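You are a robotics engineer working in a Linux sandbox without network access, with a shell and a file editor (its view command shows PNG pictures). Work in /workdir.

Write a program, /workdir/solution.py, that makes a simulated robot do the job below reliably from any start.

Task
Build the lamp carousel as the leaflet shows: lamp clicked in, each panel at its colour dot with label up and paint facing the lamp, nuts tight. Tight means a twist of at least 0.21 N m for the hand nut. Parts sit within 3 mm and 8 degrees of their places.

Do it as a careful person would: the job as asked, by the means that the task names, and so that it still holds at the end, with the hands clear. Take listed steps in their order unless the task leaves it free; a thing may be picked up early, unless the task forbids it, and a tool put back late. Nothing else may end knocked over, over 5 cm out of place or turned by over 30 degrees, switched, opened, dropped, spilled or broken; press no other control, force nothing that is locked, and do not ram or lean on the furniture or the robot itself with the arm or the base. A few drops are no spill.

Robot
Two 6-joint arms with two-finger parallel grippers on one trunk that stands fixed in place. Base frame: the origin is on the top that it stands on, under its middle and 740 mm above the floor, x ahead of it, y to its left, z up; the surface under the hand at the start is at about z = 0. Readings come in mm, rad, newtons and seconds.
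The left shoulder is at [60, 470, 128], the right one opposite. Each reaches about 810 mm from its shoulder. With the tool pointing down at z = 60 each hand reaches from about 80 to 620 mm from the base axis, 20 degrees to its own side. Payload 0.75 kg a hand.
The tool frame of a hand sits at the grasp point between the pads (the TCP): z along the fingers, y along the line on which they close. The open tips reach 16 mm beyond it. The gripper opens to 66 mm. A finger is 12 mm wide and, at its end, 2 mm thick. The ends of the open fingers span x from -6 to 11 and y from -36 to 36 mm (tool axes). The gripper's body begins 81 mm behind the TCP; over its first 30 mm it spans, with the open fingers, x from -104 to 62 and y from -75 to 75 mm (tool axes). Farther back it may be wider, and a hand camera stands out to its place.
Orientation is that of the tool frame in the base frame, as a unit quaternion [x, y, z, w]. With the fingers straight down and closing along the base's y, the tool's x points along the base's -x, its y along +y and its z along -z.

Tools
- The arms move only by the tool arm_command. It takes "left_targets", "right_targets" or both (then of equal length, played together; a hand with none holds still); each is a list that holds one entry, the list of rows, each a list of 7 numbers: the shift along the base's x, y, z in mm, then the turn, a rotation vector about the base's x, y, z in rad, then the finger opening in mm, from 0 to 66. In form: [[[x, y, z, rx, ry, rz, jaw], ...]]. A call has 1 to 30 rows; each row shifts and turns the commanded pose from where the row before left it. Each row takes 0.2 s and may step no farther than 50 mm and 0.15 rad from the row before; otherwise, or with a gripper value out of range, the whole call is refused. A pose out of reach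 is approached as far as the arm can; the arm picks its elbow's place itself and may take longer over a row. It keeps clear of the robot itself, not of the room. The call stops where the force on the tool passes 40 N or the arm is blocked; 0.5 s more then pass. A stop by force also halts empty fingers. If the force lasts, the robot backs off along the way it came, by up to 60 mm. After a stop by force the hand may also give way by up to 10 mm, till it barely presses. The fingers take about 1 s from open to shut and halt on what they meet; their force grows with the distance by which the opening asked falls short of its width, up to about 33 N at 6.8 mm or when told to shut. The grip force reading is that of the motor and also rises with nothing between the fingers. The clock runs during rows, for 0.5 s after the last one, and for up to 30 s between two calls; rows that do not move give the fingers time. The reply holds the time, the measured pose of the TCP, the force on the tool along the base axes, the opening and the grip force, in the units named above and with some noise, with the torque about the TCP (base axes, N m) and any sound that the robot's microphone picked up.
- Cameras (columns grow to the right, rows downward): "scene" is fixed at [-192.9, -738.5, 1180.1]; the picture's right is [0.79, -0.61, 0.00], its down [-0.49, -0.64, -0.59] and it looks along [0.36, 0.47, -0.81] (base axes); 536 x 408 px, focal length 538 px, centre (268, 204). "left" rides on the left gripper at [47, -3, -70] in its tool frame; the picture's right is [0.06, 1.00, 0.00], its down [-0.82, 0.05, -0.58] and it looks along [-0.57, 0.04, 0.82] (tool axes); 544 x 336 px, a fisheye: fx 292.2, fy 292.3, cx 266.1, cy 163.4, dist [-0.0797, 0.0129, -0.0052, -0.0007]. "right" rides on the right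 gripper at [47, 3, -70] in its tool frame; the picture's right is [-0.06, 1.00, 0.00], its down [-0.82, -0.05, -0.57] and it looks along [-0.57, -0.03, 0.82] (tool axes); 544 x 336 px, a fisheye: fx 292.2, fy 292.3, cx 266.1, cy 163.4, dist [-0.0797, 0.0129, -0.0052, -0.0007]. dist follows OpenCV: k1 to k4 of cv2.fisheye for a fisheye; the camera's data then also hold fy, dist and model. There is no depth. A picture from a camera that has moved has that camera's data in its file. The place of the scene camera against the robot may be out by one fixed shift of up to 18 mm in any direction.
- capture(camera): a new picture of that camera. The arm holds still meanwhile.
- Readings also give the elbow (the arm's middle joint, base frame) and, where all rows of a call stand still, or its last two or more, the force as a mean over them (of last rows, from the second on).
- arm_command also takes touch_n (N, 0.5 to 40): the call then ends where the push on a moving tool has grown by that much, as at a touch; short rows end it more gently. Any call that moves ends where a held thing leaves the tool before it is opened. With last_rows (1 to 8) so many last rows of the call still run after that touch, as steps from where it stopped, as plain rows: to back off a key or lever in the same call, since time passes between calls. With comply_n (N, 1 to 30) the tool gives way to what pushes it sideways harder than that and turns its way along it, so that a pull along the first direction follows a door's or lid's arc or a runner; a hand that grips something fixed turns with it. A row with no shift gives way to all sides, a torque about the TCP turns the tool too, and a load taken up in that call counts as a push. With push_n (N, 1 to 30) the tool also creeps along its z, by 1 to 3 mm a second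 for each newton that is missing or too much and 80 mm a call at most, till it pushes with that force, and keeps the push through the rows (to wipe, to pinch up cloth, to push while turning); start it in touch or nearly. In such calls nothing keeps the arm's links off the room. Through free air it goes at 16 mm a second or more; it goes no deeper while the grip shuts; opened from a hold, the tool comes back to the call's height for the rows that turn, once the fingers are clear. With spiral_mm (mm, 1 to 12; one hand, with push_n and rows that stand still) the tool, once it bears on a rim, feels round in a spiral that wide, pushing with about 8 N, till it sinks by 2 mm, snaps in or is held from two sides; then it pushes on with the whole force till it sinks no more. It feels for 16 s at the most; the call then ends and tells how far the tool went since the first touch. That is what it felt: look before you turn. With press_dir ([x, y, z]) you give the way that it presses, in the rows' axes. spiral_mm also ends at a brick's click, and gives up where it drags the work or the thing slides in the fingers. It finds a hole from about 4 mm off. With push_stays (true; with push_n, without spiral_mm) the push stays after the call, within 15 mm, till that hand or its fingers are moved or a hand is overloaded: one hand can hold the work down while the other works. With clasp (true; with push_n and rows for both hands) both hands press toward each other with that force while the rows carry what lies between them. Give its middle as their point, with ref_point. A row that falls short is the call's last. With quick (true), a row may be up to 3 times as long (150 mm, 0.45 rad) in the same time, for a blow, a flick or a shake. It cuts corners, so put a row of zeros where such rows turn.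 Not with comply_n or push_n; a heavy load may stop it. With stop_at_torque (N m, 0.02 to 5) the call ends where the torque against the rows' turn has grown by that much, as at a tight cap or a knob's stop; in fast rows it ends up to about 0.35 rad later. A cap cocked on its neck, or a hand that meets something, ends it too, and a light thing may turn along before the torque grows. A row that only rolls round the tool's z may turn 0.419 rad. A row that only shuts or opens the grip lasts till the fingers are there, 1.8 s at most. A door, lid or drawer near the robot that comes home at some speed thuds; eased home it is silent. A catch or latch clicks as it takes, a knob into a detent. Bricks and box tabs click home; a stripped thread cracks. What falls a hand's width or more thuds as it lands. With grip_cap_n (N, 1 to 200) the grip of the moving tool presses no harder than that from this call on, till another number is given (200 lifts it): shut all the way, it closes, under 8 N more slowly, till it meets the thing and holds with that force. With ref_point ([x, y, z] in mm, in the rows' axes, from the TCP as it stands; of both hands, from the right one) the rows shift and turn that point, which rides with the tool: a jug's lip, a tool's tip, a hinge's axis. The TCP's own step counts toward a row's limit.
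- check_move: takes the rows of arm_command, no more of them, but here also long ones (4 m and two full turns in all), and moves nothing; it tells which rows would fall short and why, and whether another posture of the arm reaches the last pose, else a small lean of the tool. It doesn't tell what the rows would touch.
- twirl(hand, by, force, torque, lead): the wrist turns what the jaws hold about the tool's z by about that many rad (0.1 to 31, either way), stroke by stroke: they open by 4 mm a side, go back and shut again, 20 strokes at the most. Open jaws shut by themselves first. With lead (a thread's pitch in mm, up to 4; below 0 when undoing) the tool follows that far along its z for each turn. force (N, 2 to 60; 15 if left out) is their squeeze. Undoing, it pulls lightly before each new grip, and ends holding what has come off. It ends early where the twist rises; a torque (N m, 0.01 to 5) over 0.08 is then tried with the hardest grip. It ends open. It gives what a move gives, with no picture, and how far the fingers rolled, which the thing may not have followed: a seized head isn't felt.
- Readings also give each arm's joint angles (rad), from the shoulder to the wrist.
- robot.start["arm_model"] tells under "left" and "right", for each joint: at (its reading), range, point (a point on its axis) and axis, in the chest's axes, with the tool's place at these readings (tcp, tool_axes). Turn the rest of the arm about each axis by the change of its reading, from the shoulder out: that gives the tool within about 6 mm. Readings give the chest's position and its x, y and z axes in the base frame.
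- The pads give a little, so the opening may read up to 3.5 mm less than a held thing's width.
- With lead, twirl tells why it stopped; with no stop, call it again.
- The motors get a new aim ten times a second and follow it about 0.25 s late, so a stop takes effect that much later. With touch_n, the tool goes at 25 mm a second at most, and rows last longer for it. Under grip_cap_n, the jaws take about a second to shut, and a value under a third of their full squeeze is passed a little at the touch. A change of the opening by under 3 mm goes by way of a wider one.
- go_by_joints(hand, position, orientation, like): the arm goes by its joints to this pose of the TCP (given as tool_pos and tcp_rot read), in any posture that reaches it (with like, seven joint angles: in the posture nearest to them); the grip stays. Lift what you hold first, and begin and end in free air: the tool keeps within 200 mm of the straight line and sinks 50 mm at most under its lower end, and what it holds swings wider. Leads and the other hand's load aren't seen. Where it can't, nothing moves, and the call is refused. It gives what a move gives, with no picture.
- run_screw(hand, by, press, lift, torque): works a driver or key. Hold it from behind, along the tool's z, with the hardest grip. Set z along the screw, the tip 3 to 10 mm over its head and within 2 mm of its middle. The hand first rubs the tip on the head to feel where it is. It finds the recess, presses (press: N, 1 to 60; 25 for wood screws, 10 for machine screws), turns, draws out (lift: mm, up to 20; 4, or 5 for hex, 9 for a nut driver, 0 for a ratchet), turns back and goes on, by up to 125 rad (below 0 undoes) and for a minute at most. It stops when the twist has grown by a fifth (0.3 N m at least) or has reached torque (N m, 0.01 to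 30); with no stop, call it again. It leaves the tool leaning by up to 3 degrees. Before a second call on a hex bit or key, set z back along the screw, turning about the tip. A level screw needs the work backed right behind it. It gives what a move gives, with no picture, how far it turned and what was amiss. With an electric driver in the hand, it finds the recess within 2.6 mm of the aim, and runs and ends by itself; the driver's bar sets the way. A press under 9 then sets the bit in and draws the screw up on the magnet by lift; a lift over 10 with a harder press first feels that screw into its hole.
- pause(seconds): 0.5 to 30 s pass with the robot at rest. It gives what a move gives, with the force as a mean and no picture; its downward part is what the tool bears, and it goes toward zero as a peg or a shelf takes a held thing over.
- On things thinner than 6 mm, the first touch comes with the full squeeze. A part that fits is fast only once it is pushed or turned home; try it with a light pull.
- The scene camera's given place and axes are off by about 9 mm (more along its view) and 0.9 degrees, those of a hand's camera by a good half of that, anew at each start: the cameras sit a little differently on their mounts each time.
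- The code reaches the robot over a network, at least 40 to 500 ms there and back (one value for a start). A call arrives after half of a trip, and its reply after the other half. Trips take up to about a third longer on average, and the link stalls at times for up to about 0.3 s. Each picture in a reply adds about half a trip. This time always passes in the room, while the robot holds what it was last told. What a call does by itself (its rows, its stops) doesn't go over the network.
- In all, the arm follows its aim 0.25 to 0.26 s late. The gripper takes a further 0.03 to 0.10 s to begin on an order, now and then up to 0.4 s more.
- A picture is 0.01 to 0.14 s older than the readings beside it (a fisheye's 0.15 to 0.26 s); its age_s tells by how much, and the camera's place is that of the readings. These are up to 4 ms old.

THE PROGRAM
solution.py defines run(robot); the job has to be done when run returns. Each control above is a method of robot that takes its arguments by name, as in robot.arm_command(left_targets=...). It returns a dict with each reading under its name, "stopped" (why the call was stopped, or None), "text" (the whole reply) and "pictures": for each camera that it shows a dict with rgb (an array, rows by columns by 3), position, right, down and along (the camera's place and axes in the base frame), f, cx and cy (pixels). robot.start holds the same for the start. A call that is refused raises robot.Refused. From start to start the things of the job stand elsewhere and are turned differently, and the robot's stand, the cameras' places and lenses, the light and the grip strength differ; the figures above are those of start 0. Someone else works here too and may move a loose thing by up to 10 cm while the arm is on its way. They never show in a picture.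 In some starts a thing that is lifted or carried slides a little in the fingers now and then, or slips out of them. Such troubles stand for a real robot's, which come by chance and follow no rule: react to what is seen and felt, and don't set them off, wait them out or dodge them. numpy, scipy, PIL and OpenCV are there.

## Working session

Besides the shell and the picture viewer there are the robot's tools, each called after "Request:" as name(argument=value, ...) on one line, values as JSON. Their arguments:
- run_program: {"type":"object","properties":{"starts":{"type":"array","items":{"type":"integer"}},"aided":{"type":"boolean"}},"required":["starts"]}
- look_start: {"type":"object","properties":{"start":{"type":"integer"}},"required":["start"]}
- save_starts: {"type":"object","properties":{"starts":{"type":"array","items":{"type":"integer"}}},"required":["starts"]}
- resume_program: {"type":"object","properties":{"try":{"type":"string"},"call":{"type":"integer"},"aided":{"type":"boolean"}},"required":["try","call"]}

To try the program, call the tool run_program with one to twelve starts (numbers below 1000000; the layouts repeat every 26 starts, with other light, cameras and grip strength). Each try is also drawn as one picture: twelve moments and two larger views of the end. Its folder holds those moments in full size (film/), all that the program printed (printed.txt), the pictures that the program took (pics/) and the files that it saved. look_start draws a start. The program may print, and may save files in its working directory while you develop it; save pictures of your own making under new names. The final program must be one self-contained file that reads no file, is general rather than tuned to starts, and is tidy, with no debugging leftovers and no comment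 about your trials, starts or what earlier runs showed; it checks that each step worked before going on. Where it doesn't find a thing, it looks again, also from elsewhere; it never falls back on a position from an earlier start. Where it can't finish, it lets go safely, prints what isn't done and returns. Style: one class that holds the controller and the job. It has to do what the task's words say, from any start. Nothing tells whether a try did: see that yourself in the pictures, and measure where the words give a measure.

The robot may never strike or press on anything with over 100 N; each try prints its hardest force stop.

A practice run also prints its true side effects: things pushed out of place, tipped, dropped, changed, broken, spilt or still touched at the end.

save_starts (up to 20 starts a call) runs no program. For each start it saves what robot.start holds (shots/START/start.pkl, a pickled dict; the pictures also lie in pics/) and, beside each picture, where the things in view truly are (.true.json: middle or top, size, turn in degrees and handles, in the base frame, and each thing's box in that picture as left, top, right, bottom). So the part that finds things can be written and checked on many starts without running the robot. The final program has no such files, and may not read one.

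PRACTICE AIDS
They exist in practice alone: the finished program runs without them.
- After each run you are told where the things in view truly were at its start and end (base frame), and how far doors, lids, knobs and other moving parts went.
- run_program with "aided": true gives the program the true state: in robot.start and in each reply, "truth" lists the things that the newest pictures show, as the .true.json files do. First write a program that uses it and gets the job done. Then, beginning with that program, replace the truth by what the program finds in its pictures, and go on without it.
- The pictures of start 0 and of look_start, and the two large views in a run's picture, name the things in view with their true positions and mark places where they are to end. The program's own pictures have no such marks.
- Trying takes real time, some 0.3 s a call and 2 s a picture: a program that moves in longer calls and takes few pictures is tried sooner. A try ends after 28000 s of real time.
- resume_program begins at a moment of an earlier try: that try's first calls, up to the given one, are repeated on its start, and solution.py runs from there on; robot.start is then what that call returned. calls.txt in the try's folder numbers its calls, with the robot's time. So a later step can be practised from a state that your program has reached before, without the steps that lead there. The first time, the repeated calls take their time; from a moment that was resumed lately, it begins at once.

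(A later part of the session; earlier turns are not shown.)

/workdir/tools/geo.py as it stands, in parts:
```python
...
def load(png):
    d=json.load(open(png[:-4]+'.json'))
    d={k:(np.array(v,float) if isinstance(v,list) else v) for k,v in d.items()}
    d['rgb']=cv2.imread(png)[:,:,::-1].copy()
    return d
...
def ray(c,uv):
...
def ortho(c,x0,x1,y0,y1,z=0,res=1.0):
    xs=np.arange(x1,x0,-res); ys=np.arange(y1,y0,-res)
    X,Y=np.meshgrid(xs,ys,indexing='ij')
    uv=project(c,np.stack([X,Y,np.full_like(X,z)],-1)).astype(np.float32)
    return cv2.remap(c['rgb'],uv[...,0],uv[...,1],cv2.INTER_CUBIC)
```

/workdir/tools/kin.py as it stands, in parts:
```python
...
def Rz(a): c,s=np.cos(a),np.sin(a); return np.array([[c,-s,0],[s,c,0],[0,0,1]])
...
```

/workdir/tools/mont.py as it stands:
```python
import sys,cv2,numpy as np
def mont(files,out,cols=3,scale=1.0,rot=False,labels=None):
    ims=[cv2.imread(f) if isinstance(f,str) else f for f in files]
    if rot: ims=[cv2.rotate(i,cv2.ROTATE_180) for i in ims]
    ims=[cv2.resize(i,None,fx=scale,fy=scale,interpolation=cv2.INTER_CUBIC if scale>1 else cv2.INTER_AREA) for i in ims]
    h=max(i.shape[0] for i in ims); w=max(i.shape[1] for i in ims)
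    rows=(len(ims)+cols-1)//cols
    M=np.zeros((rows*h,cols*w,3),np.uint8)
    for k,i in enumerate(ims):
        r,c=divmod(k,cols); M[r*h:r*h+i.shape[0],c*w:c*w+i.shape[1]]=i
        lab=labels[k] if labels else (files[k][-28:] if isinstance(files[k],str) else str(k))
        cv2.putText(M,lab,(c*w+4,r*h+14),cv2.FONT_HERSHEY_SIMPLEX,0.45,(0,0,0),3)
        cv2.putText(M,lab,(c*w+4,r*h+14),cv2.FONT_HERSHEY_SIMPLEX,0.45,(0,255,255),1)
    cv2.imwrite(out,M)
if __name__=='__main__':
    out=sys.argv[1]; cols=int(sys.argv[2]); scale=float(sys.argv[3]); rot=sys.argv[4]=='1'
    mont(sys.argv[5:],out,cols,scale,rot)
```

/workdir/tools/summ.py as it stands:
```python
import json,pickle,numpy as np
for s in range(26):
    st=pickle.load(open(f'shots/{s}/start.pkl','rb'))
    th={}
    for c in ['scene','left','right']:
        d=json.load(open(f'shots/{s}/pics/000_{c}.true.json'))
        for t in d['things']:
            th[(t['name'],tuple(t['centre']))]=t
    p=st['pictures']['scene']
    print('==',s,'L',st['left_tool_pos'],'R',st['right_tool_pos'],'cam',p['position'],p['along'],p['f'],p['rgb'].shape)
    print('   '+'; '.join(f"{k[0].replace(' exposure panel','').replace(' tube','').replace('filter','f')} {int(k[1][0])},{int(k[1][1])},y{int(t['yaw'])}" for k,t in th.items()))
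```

View /workdir/tmp/m.png

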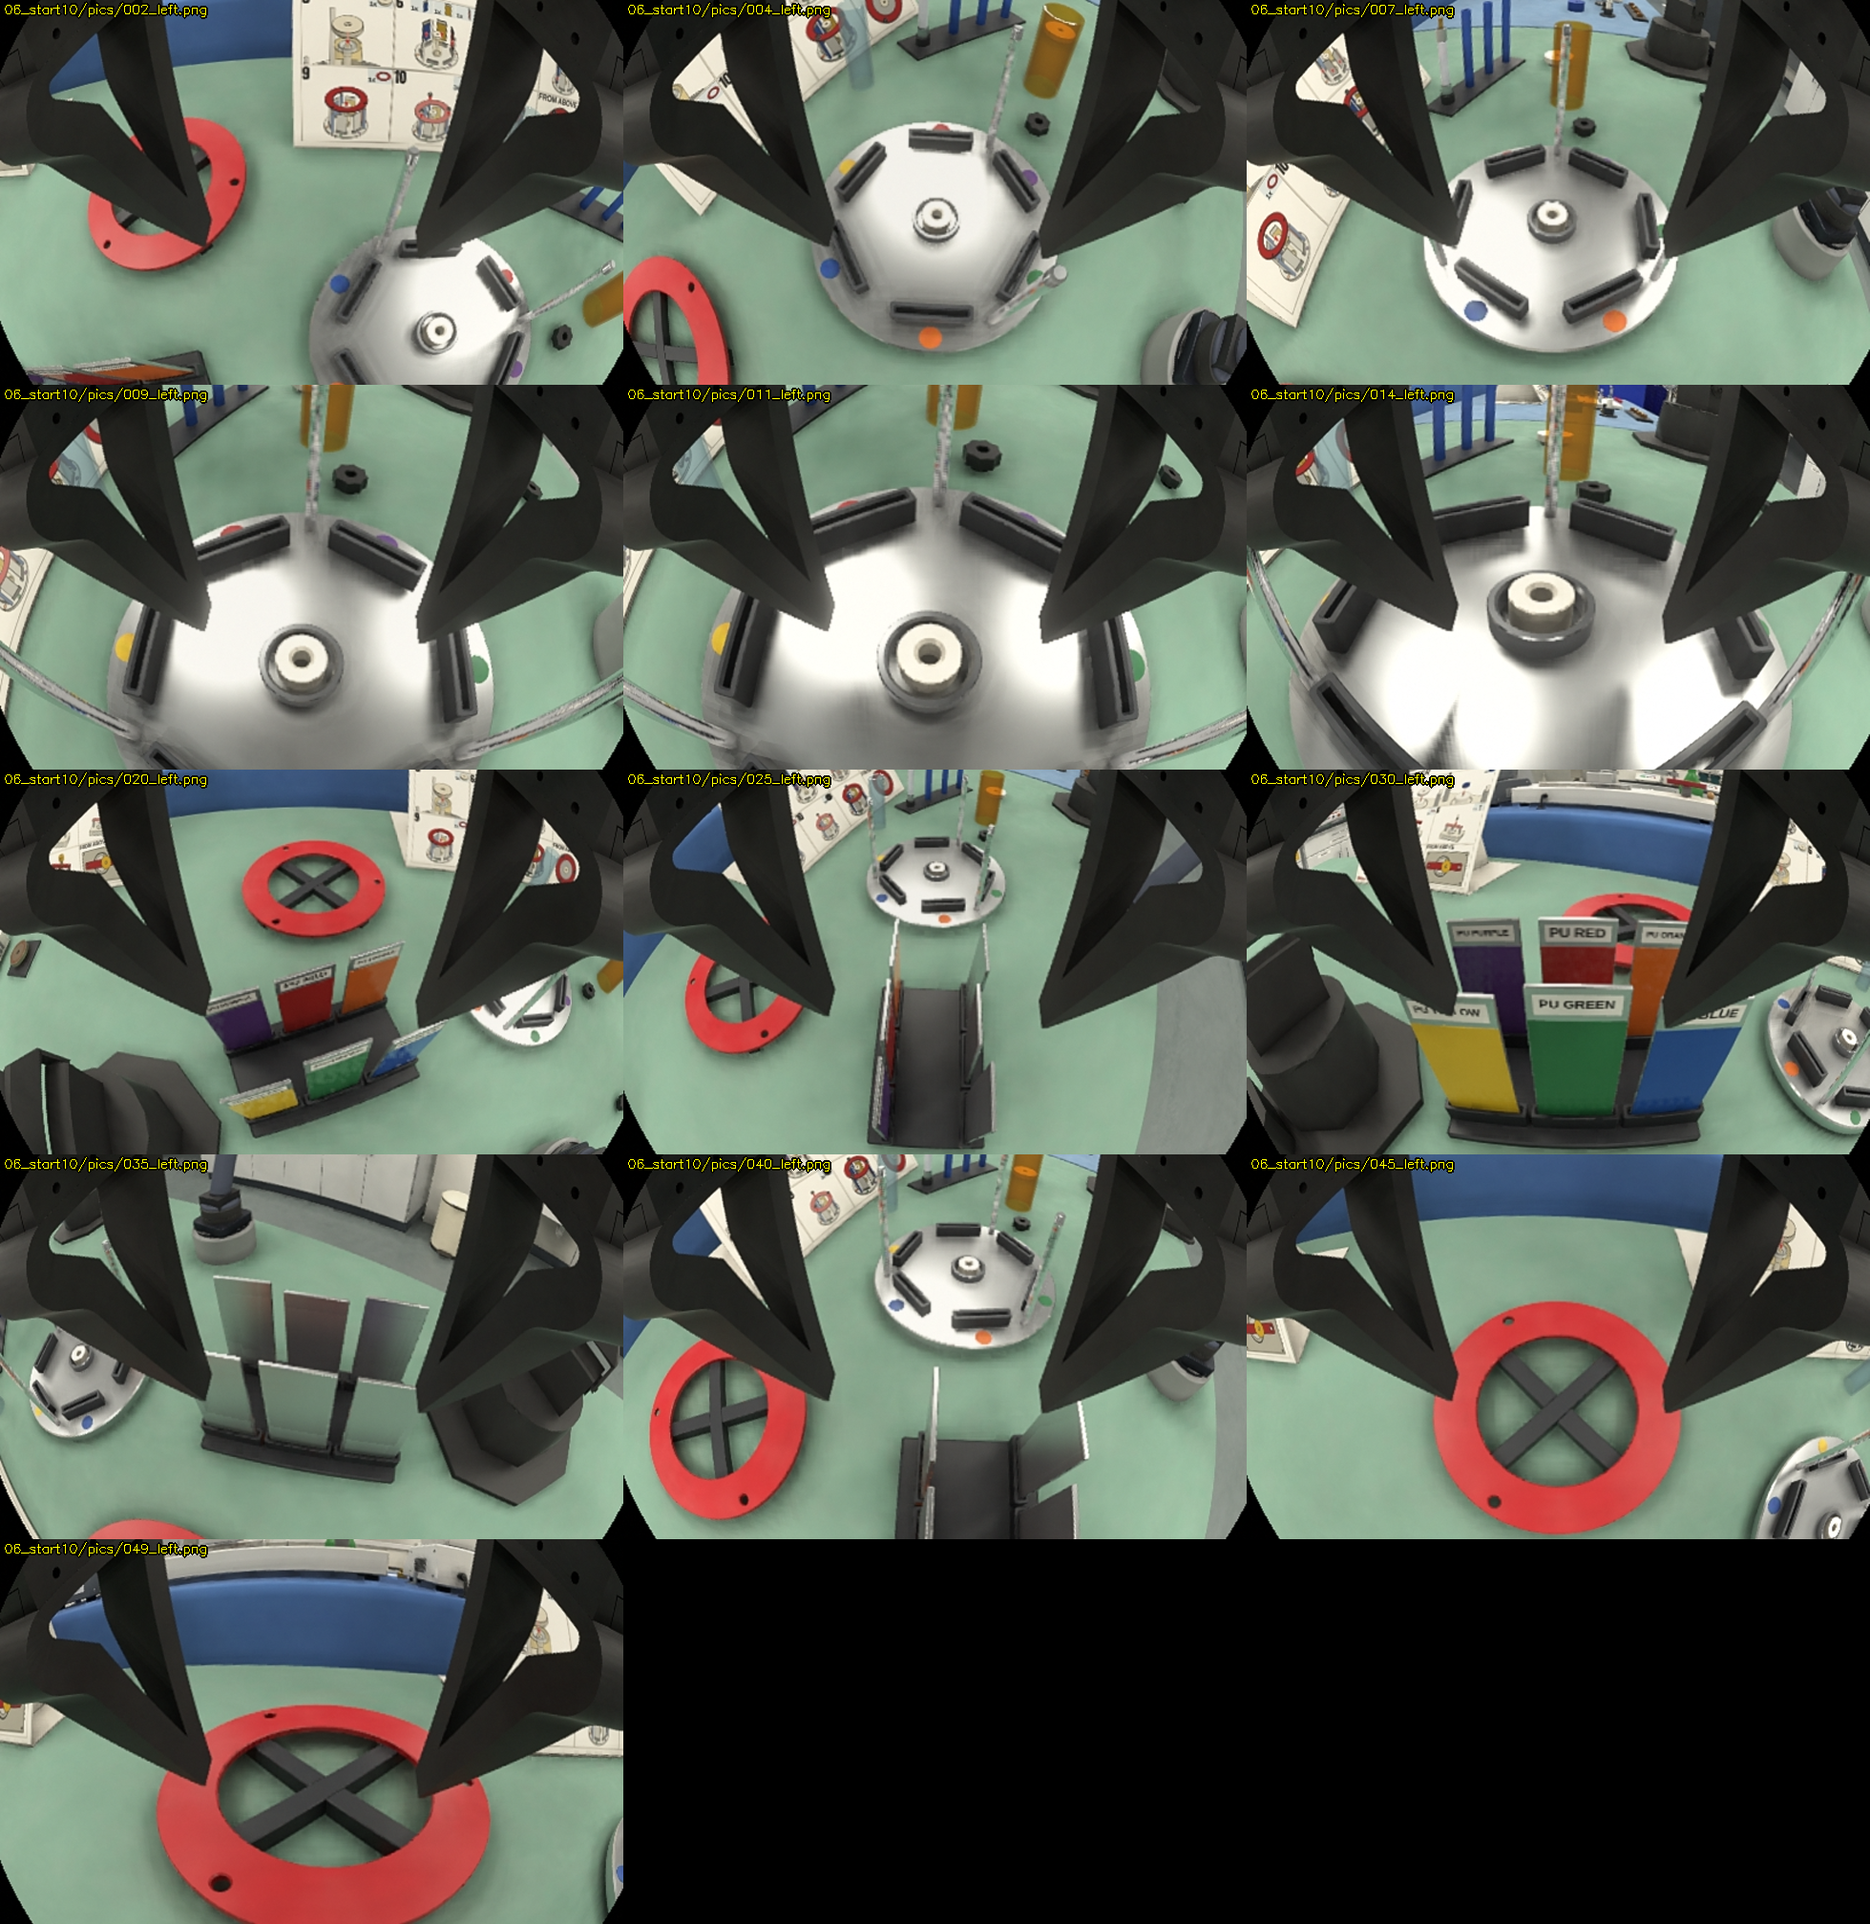

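View /workdir/tmp/m2.png

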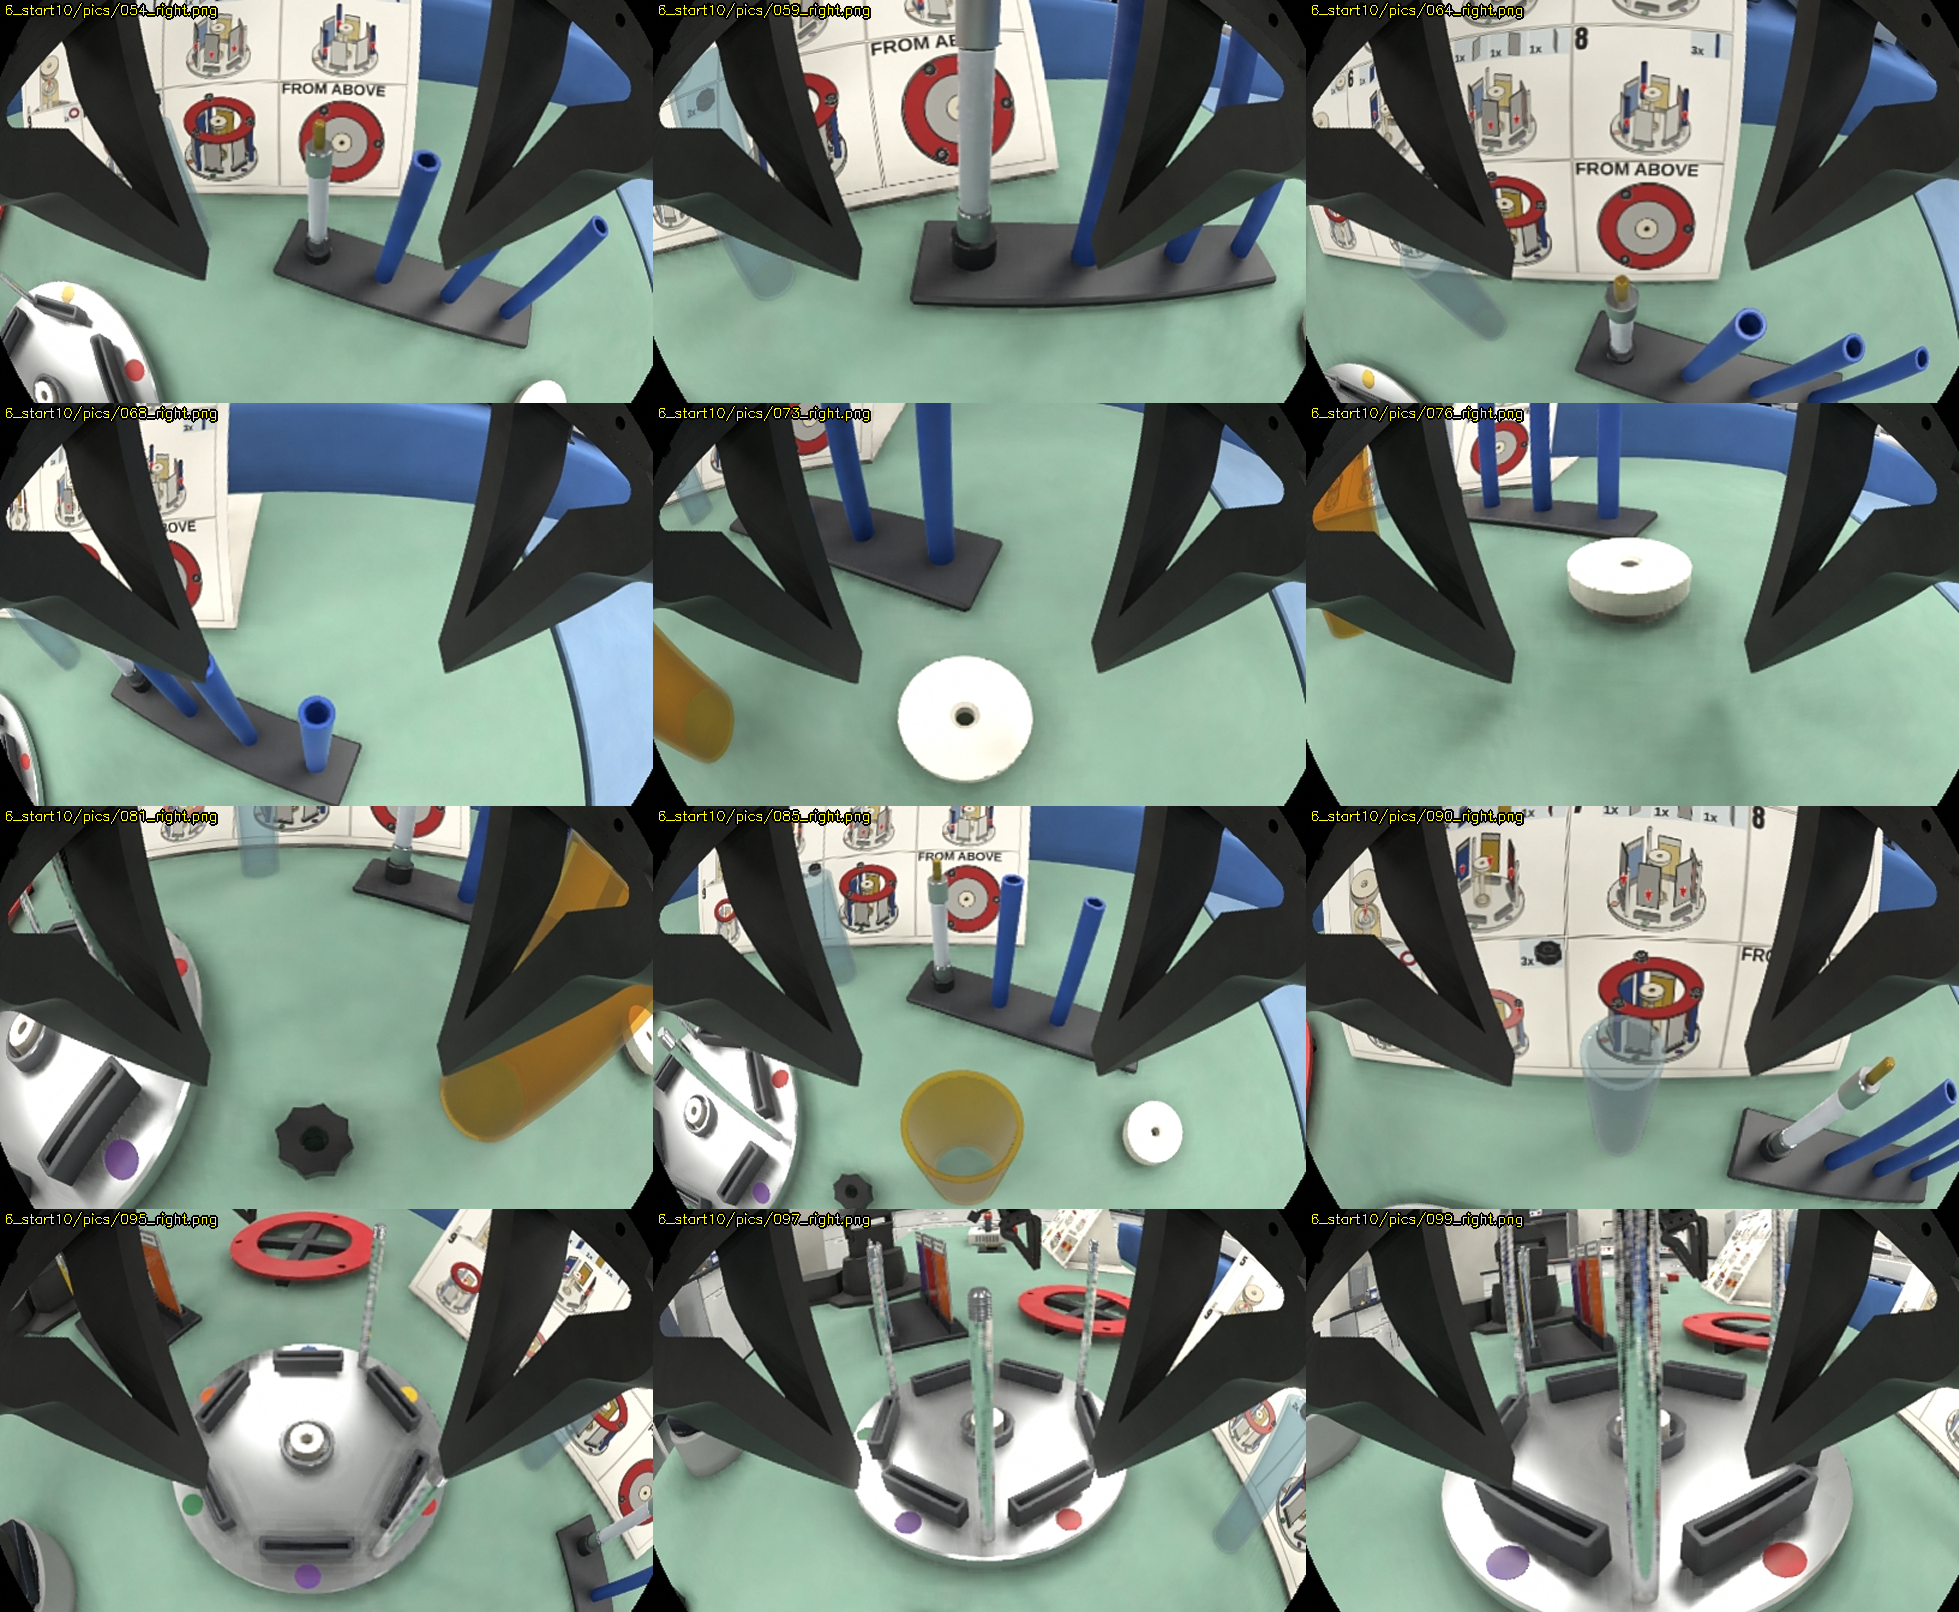

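```bash
cd /workdir
cat > tmp/a.py <<'E'
import sys; sys.path.insert(0,'tools')
from geo import *; from mont import mont
R='runs/006_start10/pics/'
def crop(f,x0,y0,x1,y1,s):
    im=cv2.rotate(cv2.imread(R+f+'.png'),cv2.ROTATE_180)[y0:y1,x0:x1]
    im=(255*(im/255.)**0.6).astype(np.uint8)
    return cv2.resize(im,None,fx=s,fy=s,interpolation=cv2.INTER_CUBIC)
mont([crop('099_right',310,220,450,320,5),crop('081_right',10,205,150,320,4.4),crop('014_left',190,140,330,240,5),crop('011_left',200,185,340,290,4.8)],'tmp/m.png',2)
E
python3 tmp/a.py
```

```text
(no output)
```

View /workdir/tmp/m.png

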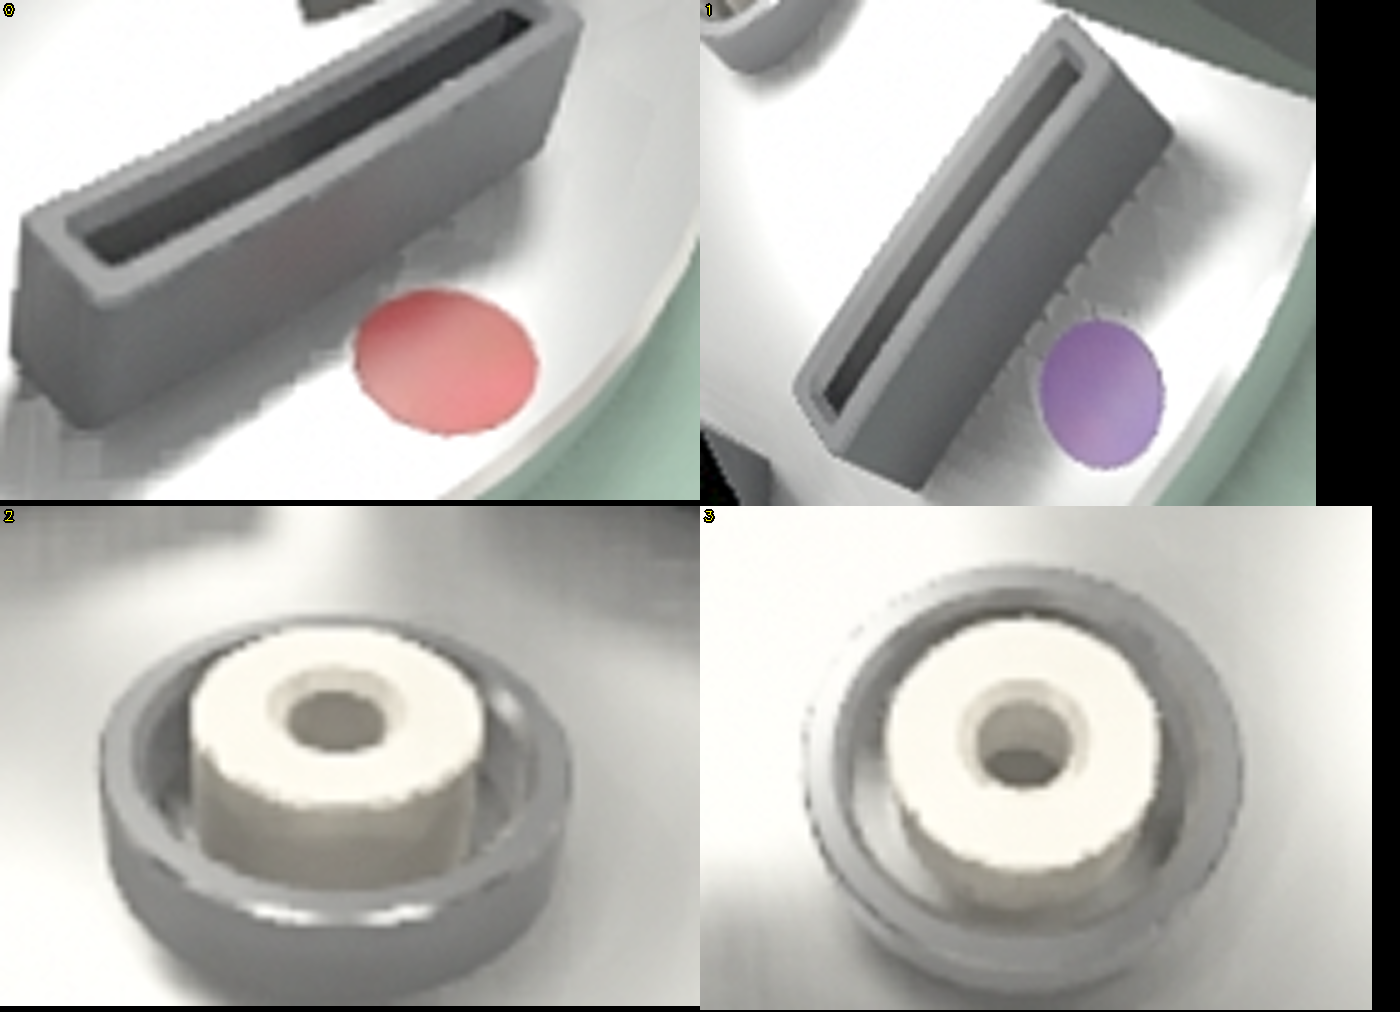

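```bash
cd /workdir; cat > tmp/a.py <<'E'
import sys; sys.path.insert(0,'tools')
from geo import *; from mont import mont
R='runs/006_start10/pics/'
ims=[]
for f,z in (('095_right',12),('004_left',12)):
    c=load(R+f+'.png'); o=ortho(c,285-140,285+140,-140,140,z,0.4)[:,:,::-1].copy()
    for k in range(-140,141,20):
        cv2.line(o,(0,int((140-k)/.4)),(8,int((140-k)/.4)),(0,0,255)); cv2.putText(o,str(k),(10,int((140-k)/.4)),0,0.35,(0,0,255))
        cv2.line(o,(int((140-k)/.4),700),(int((140-k)/.4),690),(0,0,255)); cv2.putText(o,str(k),(int((140-k)/.4),688),0,0.35,(0,0,255))
    ims.append(o)
mont(ims,'tmp/m.png',2)
E
python3 tmp/a.py
```

```text
(no output)
```

View /workdir/tmp/m.png

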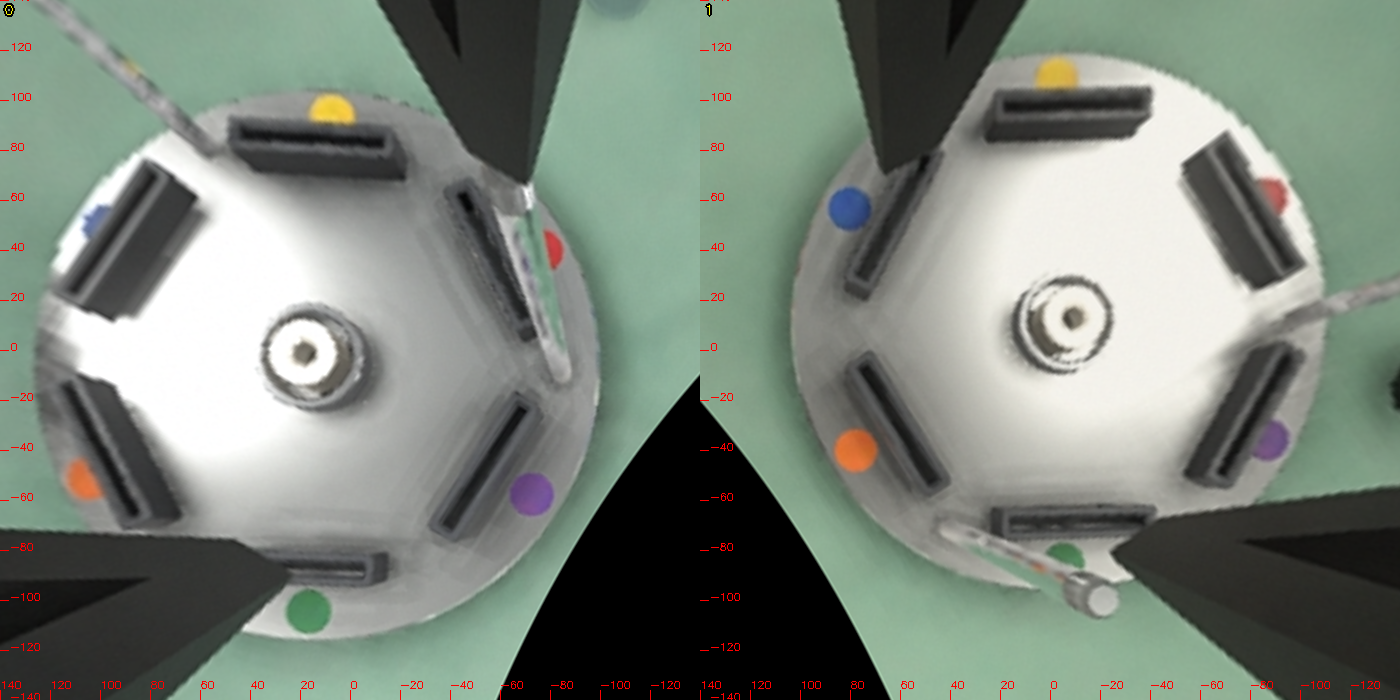

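```bash
cd /workdir; cat > tools/ef.py <<'E'
import numpy as np, cv2
from scipy.spatial.transform import Rotation as Rot
def rot(v): return Rot.from_rotvec(v).as_matrix()
def unit(v): return v/np.maximum(np.linalg.norm(v,axis=-1,keepdims=True),1e-9)
Z=np.array([0,0,1.])
class Shot:
    def __init__(s,c):
        s.c=c; s.rgb=c['rgb']; f=cv2.GaussianBlur(s.rgb.astype(np.float32),(0,0),0.6)
        s.ch=np.dstack([f.mean(2),f.max(2)-f.min(2),f[...,1]-(f[...,0]+f[...,2])/2,f[...,0]-f[...,2]])
        s.R=Rot.from_matrix(np.array([c['right'],c['down'],c['along']]).T).as_matrix(); s.t=np.array(c['position'],float)
        dark=(f.max(2)<58).astype(np.uint8); dark=cv2.morphologyEx(dark,cv2.MORPH_OPEN,np.ones((5,5),np.uint8))
        n,lab=cv2.connectedComponents(dark); keep=set(lab[-1].tolist())|set(lab[:,0].tolist())|set(lab[:,-1].tolist()); keep.discard(0)
        s.free=cv2.dilate(np.isin(lab,list(keep)).astype(np.uint8),np.ones((9,9),np.uint8))==0
    def proj(s,q):
        c=s.c; r=np.hypot(q[...,0],q[...,1]); th=np.arctan2(r,q[...,2]); k=c['dist']; t2=np.minimum(th,1.3)**2
        m=th*(1+t2*(k[0]+t2*(k[1]+t2*(k[2]+t2*k[3]))))/np.maximum(r,1e-9)
        return np.stack([c['cx']+c['f']*q[...,0]*m,c['cy']+c['fy']*q[...,1]*m],-1)
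class E:
    def __init__(s,P,T,O,w,ok=True,tag=0):
        n=len(P); s.P=P; s.T=np.broadcast_to(T,(n,3)); s.O=np.broadcast_to(O,(n,3)); s.w=np.broadcast_to(w,(n,4)); s.ok=np.broadcast_to(ok,(n,)); s.tag=np.broadcast_to(tag,(n,))
def cat(es):
    return E(*[np.concatenate([getattr(e,k) for e in es]) for k in('P','T','O','w','ok','tag')])
def line(a,b,O,w,n,ok=True,tag=0,m=0.08):
    a=np.array(a,float); b=np.array(b,float)
    return E(a+np.linspace(m,1-m,n)[:,None]*(b-a),unit(b-a),np.array(O,float),w,ok,tag)
def circle(c,r,w,n,tag=0):
    a=np.arange(n)*2*np.pi/n; O=np.stack([np.cos(a),np.sin(a),0*a],1)
    return E(np.array(c)+r*O,np.cross(Z,O),O,w,True,tag)
def moved(e,R,t): return E(e.P@R.T+t,e.T@R.T,e.O@R.T,e.w,e.ok,e.tag)
def hit_box(cam,P,R,c,h,eps=0.7):
    o=(cam-c)@R; d=(P-cam)@R; d=np.where(abs(d)<1e-9,1e-9,d)
    a=(-h-o)/d; b=(h-o)/d; lo=np.minimum(a,b).max(1); hi=np.maximum(a,b).min(1)
    return (lo<hi)&(hi>0)&(lo<1-eps/np.linalg.norm(d,axis=1))
def hit_cyl(cam,P,c,r,z0,z1,eps=0.7):
    o=cam[:2]-c[:2]; d=P-cam; A=(d[:,:2]**2).sum(1)+1e-9; B=d[:,:2]@o; D=B*B-A*(o@o-r*r); q=np.sqrt(np.maximum(D,0))
    dz=np.where(abs(d[:,2])<1e-9,1e-9,d[:,2]); a=(z0-cam[2])/dz; b=(z1-cam[2])/dz
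    lo=np.maximum((-B-q)/A,np.minimum(a,b)); hi=np.minimum((-B+q)/A,np.maximum(a,b))
    return (D>0)&(lo<hi)&(hi>0)&(lo<1-eps/np.linalg.norm(d,axis=1))
def geom(s,R,t,e):
    q=(e.P-t)@R; uv=s.proj(q); tt=unit(s.proj(q+0.2*e.T@R)-uv); n=np.stack([-tt[:,1],tt[:,0]],1)
    n*=np.sign(((s.proj(q+0.2*e.O@R)-uv)*n).sum(1))[:,None]
    return uv,tt,n
def inside(s,uv,m=3):
    h,w=s.free.shape; ok=(uv[:,0]>m)&(uv[:,0]<w-1-m)&(uv[:,1]>m)&(uv[:,1]<h-1-m)
    i=np.clip(np.round(uv).astype(int),0,[w-1,h-1])
    return ok&s.free[i[:,1],i[:,0]]
def measure(s,R,t,e,reach,thr=3):
    uv,tt,n=geom(s,R,t,e); i=np.flatnonzero(e.ok&inside(s,uv))
    if len(i)==0: return i,n[i],uv[i,0],uv[i,0]
    uv,tt,n=uv[i],tt[i],n[i]; o=np.arange(-reach-1,reach+1.01,0.5); pr=0
    for k in(-1,0,1):
        g=(uv[:,None]+o[None,:,None]*n[:,None]+k*tt[:,None]).astype(np.float32)
        pr=pr+cv2.remap(s.ch,g[...,0],g[...,1],cv2.INTER_LINEAR,borderMode=cv2.BORDER_REPLICATE)/3
    pr=(pr*e.w[i][:,None]).sum(2); d=pr[:,2:]-pr[:,:-2]; o=o[1:-1]
    pk=(d[:,1:-1]>=d[:,2:])&(d[:,1:-1]>d[:,:-2])
    sc=np.where(pk,np.sqrt(np.maximum(d[:,1:-1],0))*np.exp(-0.5*(o[1:-1]/reach)**2),0); j=sc.argmax(1)+1; a=np.arange(len(i))
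    l,m,r=d[a,j-1],d[a,j],d[a,j+1]; off=o[j]+0.25*(l-r)/np.minimum(l-2*m+r,-1e-6)
    g=(sc.max(1)>0)&(m>thr)
    return i[g],n[g],((uv*n).sum(1)+off)[g],np.minimum(m[g]/12,1)
def shift_search(s,R,t,e,reach,step=1):
    uv,tt,n=geom(s,R,t,e); i=np.flatnonzero(e.ok&inside(s,uv,-reach/2))
    b=cv2.GaussianBlur(s.ch,(0,0),1.5); gx=cv2.Sobel(b,-1,1,0)/8*s.free[...,None]; gy=cv2.Sobel(b,-1,0,1)/8*s.free[...,None]
    p=2*reach; gx=np.pad(gx,((p,p),(p,p),(0,0))); gy=np.pad(gy,((p,p),(p,p),(0,0))); S=0
    for k in i:
        u,v=np.round(uv[k]).astype(int)+p; w=(slice(v-reach,v+reach+1),slice(u-reach,u+reach+1))
        S=S+np.tanh((gx[w]*n[k,0]+gy[w]*n[k,1])@e.w[k]/8)
    v,u=np.unravel_index(S.argmax(),S.shape)
    return np.array([u-reach,v-reach]),S.max()/len(i),uv[i].mean(0)
def draw(s,R,t,e,sc=2,res=None):
    im=cv2.resize(s.rgb[:,:,::-1],None,fx=sc,fy=sc,interpolation=cv2.INTER_CUBIC).copy()
    uv=s.proj((e.P-t)@R); ok=e.ok&inside(s,uv)
    for p in uv[ok]: cv2.circle(im,tuple(np.round(((p+0.5)*sc-0.5)*16).astype(int)),12,(255,0,255),-1,cv2.LINE_AA,4)
    return cv2.rotate(im,cv2.ROTATE_180)
E
cat > tools/basem.py <<'E'
from ef import *
from kin import Rz
G=dict(zp=12,rp=107.5,rs=78,hl=30,hw=5.5,zs=26,rd=96,dr=8.5,sr=11.5,sz=30,hr=20,hz=20,sw=1.8,sc=2,sl=25.5,hole=4,hc=1.5)
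L=np.array([1,0,0,0.]); C=np.array([0,1,0,0.]); GR=np.array([0,0,1,0.])
def base_edges(g,cam,vis=True):
    es=[]
    for k in range(6):
        R=Rz(k*np.pi/3); c=cam@R-[g['rs'],0,0]; hw,hl,zs,zp=g['hw'],g['hl'],g['zs'],g['zp']; f=[]
        for sx in(-1,1):
            f.append(line([sx*hw,-hl,zs],[sx*hw,hl,zs],[sx,0,0.01],L,14,sx*c[0]<hw-8,1))
            f.append(line([-hw,sx*hl,zs],[hw,sx*hl,zs],[0,sx,0.01],L,4,sx*c[1]<hl-8,2,0.25))
            for sy in(-1,1):
                f.append(line([sx*hw,sy*hl,zp],[sx*hw,sy*hl,zs],[sx,sy,0],L,4,((sx*c[0]>hw)!=(sy*c[1]>hl))&(np.hypot(c[0],c[1])>0.35*c[2]),3,0.3))
            z=zs-g['sc']; sw=g['sw']
            f.append(line([sx*sw,-22,z],[sx*sw,22,z],[sx,0,0.0],L,12,(-sx*c[0]>-0.3*c[2])&(abs(c[0])<0.9*c[2]),4))
            f.append(line([-0.5,sx*g['sl'],z],[0.5,sx*g['sl'],z],[0,sx,0.0],L,2,(-sx*c[1]>-0.3*c[2])&(abs(c[0])<0.6*c[2])&(abs(c[1])<0.9*c[2]),9))
        f.append(circle([g['rd']-g['rs'],0,zp],g['dr'],-C,20,5))
        es.append(moved(cat(f),R,R@[g['rs'],0,0]))
    es.append(circle([0,0,g['zp']],g['rp'],2*GR,90,6))
    es.append(circle([0,0,g['sz']],g['sr'],-L,30,7))
    es.append(circle([0,0,g['sz']-g['hc']],g['hole'],L,16,10))
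    h=circle([0,0,g['hz']],g['hr'],L,40,8); h.ok=(h.O@unit(cam))<-0.05; es.append(h)
    e=cat(es)
    if vis:
        ok=e.ok.copy()
        for k in range(6):
            R=Rz(k*np.pi/3); ok&=~(hit_box(cam,e.P,R,R@[g['rs'],0,(g['zs']+g['zp'])/2],np.array([g['hw']+1.5,g['hl']+1.5,(g['zs']-g['zp'])/2+1]))&np.isin(e.tag,(5,6)))
        for a in(30,150,270): ok&=~hit_cyl(cam,e.P,Rz(np.radians(a))@[94,0,0],6,12,155)
        ok&=~(hit_cyl(cam,e.P,np.zeros(3),g['sr']+1,12,g['sz'])&(e.tag==8))
        e.ok=ok
    return e
E
cat > tmp/ba.py <<'E'
import sys; sys.path.insert(0,'tools')
from geo import load,ray; from mont import mont; from basem import *
from scipy.optimize import least_squares
np.set_printoptions(precision=2,suppress=True,linewidth=200)
D='runs/006_start10/pics/'
names=['000_left','002_left','004_left','007_left','009_left','011_left','014_left','040_left','095_right','097_right','099_right']
S=[Shot(load(D+n+'.png')) for n in names]; g=dict(G); B=np.array([285,0,0.])
poses=[]
for s in S:
    R,t=s.R,s.t-B; e=base_edges(g,t); d,sc,m=shift_search(s,R,t,e,36)
    a,b=ray(s.c,m),ray(s.c,m+d); R=rot(np.cross(b,a))@R
    for reach in(8,6,4,3,2):
        e=base_edges(g,t); i,n,dd,w=measure(s,R,t,e,reach)
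        f=lambda x:((s.proj((e.P[i]-t-x[3:])@(rot(x[:3]/200)@R))*n).sum(1)-dd)*w
        x=least_squares(f,np.zeros(6),loss='cauchy',f_scale=reach/4).x; R=rot(x[:3]/200)@R; t=t+x[3:]
    poses.append((R,t)); print(d,sc,len(i),np.median(abs(f(x))))
keys=[k for k in g if k not in('zp','rp')]
for reach in(4,3,3,2,2,1.5,1.5):
    M=[measure(s,R,t,base_edges(g,t),reach) for s,(R,t) in zip(S,poses)]
    def res(gv,k,x):
        gg=dict(g); gg.update(zip(keys,gv)); R,t=poses[k]; i,n,dd,w=M[k]
        return ((S[k].proj((base_edges(gg,t,False).P[i]-t-x[3:])@(rot(x[:3]/200)@R))*n).sum(1)-dd)*w
    for it in range(2):
        gv=np.array([g[k] for k in keys],float); N=len(keys)+6*len(S); H=np.eye(N)*1e-3; b=np.zeros(N); rr=[]
        for k in range(len(S)):
            r=res(gv,k,np.zeros(6)); J=np.zeros((len(r),N)); rr.append(r)
            for j in range(len(keys)): J[:,j]=(res(gv+0.01*np.eye(len(keys))[j],k,np.zeros(6))-r)/0.01
            for j in range(6): J[:,len(keys)+6*k+j]=(res(gv,k,0.01*np.eye(6)[j])-r)/0.01
            w=1/(1+(r/(reach/4))**2); H+=J.T@(J*w[:,None]); b+=J.T@(r*w)
        x=-np.linalg.solve(H,b); g.update(zip(keys,gv+x[:len(keys)]))
        poses=[(rot(y[:3]/200)@R,t+y[3:]) for (R,t),y in zip(poses,x[len(keys):].reshape(-1,6))]
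    print({k:round(float(v),2) for k,v in g.items()},np.median(abs(np.concatenate(rr))))
for nme,s,(R,t) in zip(names,S,poses):
    print(nme,'dpos',t+B-s.t,'drot world',np.degrees(Rot.from_matrix(R@s.R.T).as_rotvec()))
mont([draw(S[k],*poses[k],base_edges(g,poses[k][1]),1.7) for k in(2,5,8,10)],'tmp/m.png',2)
E
time python3 tmp/ba.py
```

```text
[-4  8] 0.6492912917426871 347 0.5186927911968979
[ 0 11] 0.630450834602584 284 0.4722353595624917
[7 9] 0.669769979935719 396 0.6246596211929258
[8 2] 0.5150565630578747 302 0.5753681086451792
[ 5 10] 0.5461669415644694 193 0.5554775867061073
[ 3 14] 0.41777972484999926 163 0.5381530828417453
[2 3] 0.4355105272134078 120 0.4839094419959764
[13  2] 0.7194795029653661 310 0.45238645357166263
[10  6] 0.49216015238071636 377 0.6321979991973166
[-2 18] 0.5007893559450706 262 0.5633382451984232
[-9 17] 0.3773903734256152 163 0.4621430290529247
{'zp': 12.0, 'rp': 107.5, 'rs': 78.07, 'hl': 29.06, 'hw': 5.53, 'zs': 27.6, 'rd': 96.22, 'dr': 8.23, 'sr': 11.43, 'sz': 28.22, 'hr': 20.17, 'hz': 20.45, 'sw': 2.55, 'sc': 1.91, 'sl': 26.22, 'hole': 4.02, 'hc': 0.94} 0.40567478809343527
{'zp': 12.0, 'rp': 107.5, 'rs': 78.21, 'hl': 28.97, 'hw': 5.56, 'zs': 27.93, 'rd': 96.23, 'dr': 8.28, 'sr': 11.64, 'sz': 26.95, 'hr': 20.17, 'hz': 20.92, 'sw': 2.68, 'sc': 2.06, 'sl': 26.43, 'hole': 4.09, 'hc': 0.92} 0.3010016410363609
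{'zp': 12.0, 'rp': 107.5, 'rs': 78.24, 'hl': 28.96, 'hw': 5.62, 'zs': 27.95, 'rd': 96.24, 'dr': 8.28, 'sr': 11.72, 'sz': 26.48, 'hr': 20.08, 'hz': 21.22, 'sw': 2.71, 'sc': 2.05, 'sl': 26.49, 'hole': 4.1, 'hc': 0.92} 0.26949116795034767
{'zp': 12.0, 'rp': 107.5, 'rs': 78.3, 'hl': 29.01, 'hw': 5.57, 'zs': 28.0, 'rd': 96.3, 'dr': 8.28, 'sr': 11.78, 'sz': 26.0, 'hr': 20.02, 'hz': 21.35, 'sw': 2.69, 'sc': 2.11, 'sl': 26.37, 'hole': 4.13, 'hc': 1.02} 0.24227600793670945
{'zp': 12.0, 'rp': 107.5, 'rs': 78.33, 'hl': 29.03, 'hw': 5.52, 'zs': 28.07, 'rd': 96.33, 'dr': 8.29, 'sr': 11.78, 'sz': 26.03, 'hr': 19.8, 'hz': 21.89, 'sw': 2.65, 'sc': 2.14, 'sl': 26.37, 'hole': 4.12, 'hc': 1.03} 0.2294612478453591
{'zp': 12.0, 'rp': 107.5, 'rs': 78.38, 'hl': 29.04, 'hw': 5.49, 'zs': 28.06, 'rd': 96.38, 'dr': 8.29, 'sr': 11.78, 'sz': 26.01, 'hr': 19.77, 'hz': 21.99, 'sw': 2.64, 'sc': 2.17, 'sl': 26.39, 'hole': 4.13, 'hc': 1.03} 0.21901074687667688
{'zp': 12.0, 'rp': 107.5, 'rs': 78.41, 'hl': 29.05, 'hw': 5.49, 'zs': 28.06, 'rd': 96.41, 'dr': 8.28, 'sr': 11.79, 'sz': 25.99, 'hr': 19.77, 'hz': 22.01, 'sw': 2.65, 'sc': 2.19, 'sl': 26.41, 'hole': 4.13, 'hc': 1.03} 0.21553259725894236
000_left dpos [-1.11  4.52  2.57] drot world [ 0.31  1.44 -2.35]
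002_left dpos [-1.25  3.21  4.56] drot world [-0.03  1.68 -1.73]
004_left dpos [0.5  8.04 2.37] drot world [-0.46  1.87 -1.54]
007_left dpos [1.29 9.83 1.1 ] drot world [-0.92  1.54 -1.14]
009_left dpos [2.86 9.43 0.66] drot world [-0.39  2.04 -1.48]
011_left dpos [3.14 9.04 1.42] drot world [-0.22  2.11 -1.36]
014_left dpos [ 3.43  8.38 -0.51] drot world [-0.63  1.21 -1.97]
040_left dpos [-1.94  8.03  0.91] drot world [-1.05  1.66 -1.74]
095_right dpos [ 5.97 -2.21 -4.2 ] drot world [-2.03 -1.22  2.15]
097_right dpos [ 4.89  0.28 -5.02] drot world [-2.27 -1.01  3.2 ]
099_right dpos [ 2.92  2.28 -5.14] drot world [-1.79 -1.04  4.  ]
real	0m39.565s
user	0m56.352s
sys	0m0.875s
```

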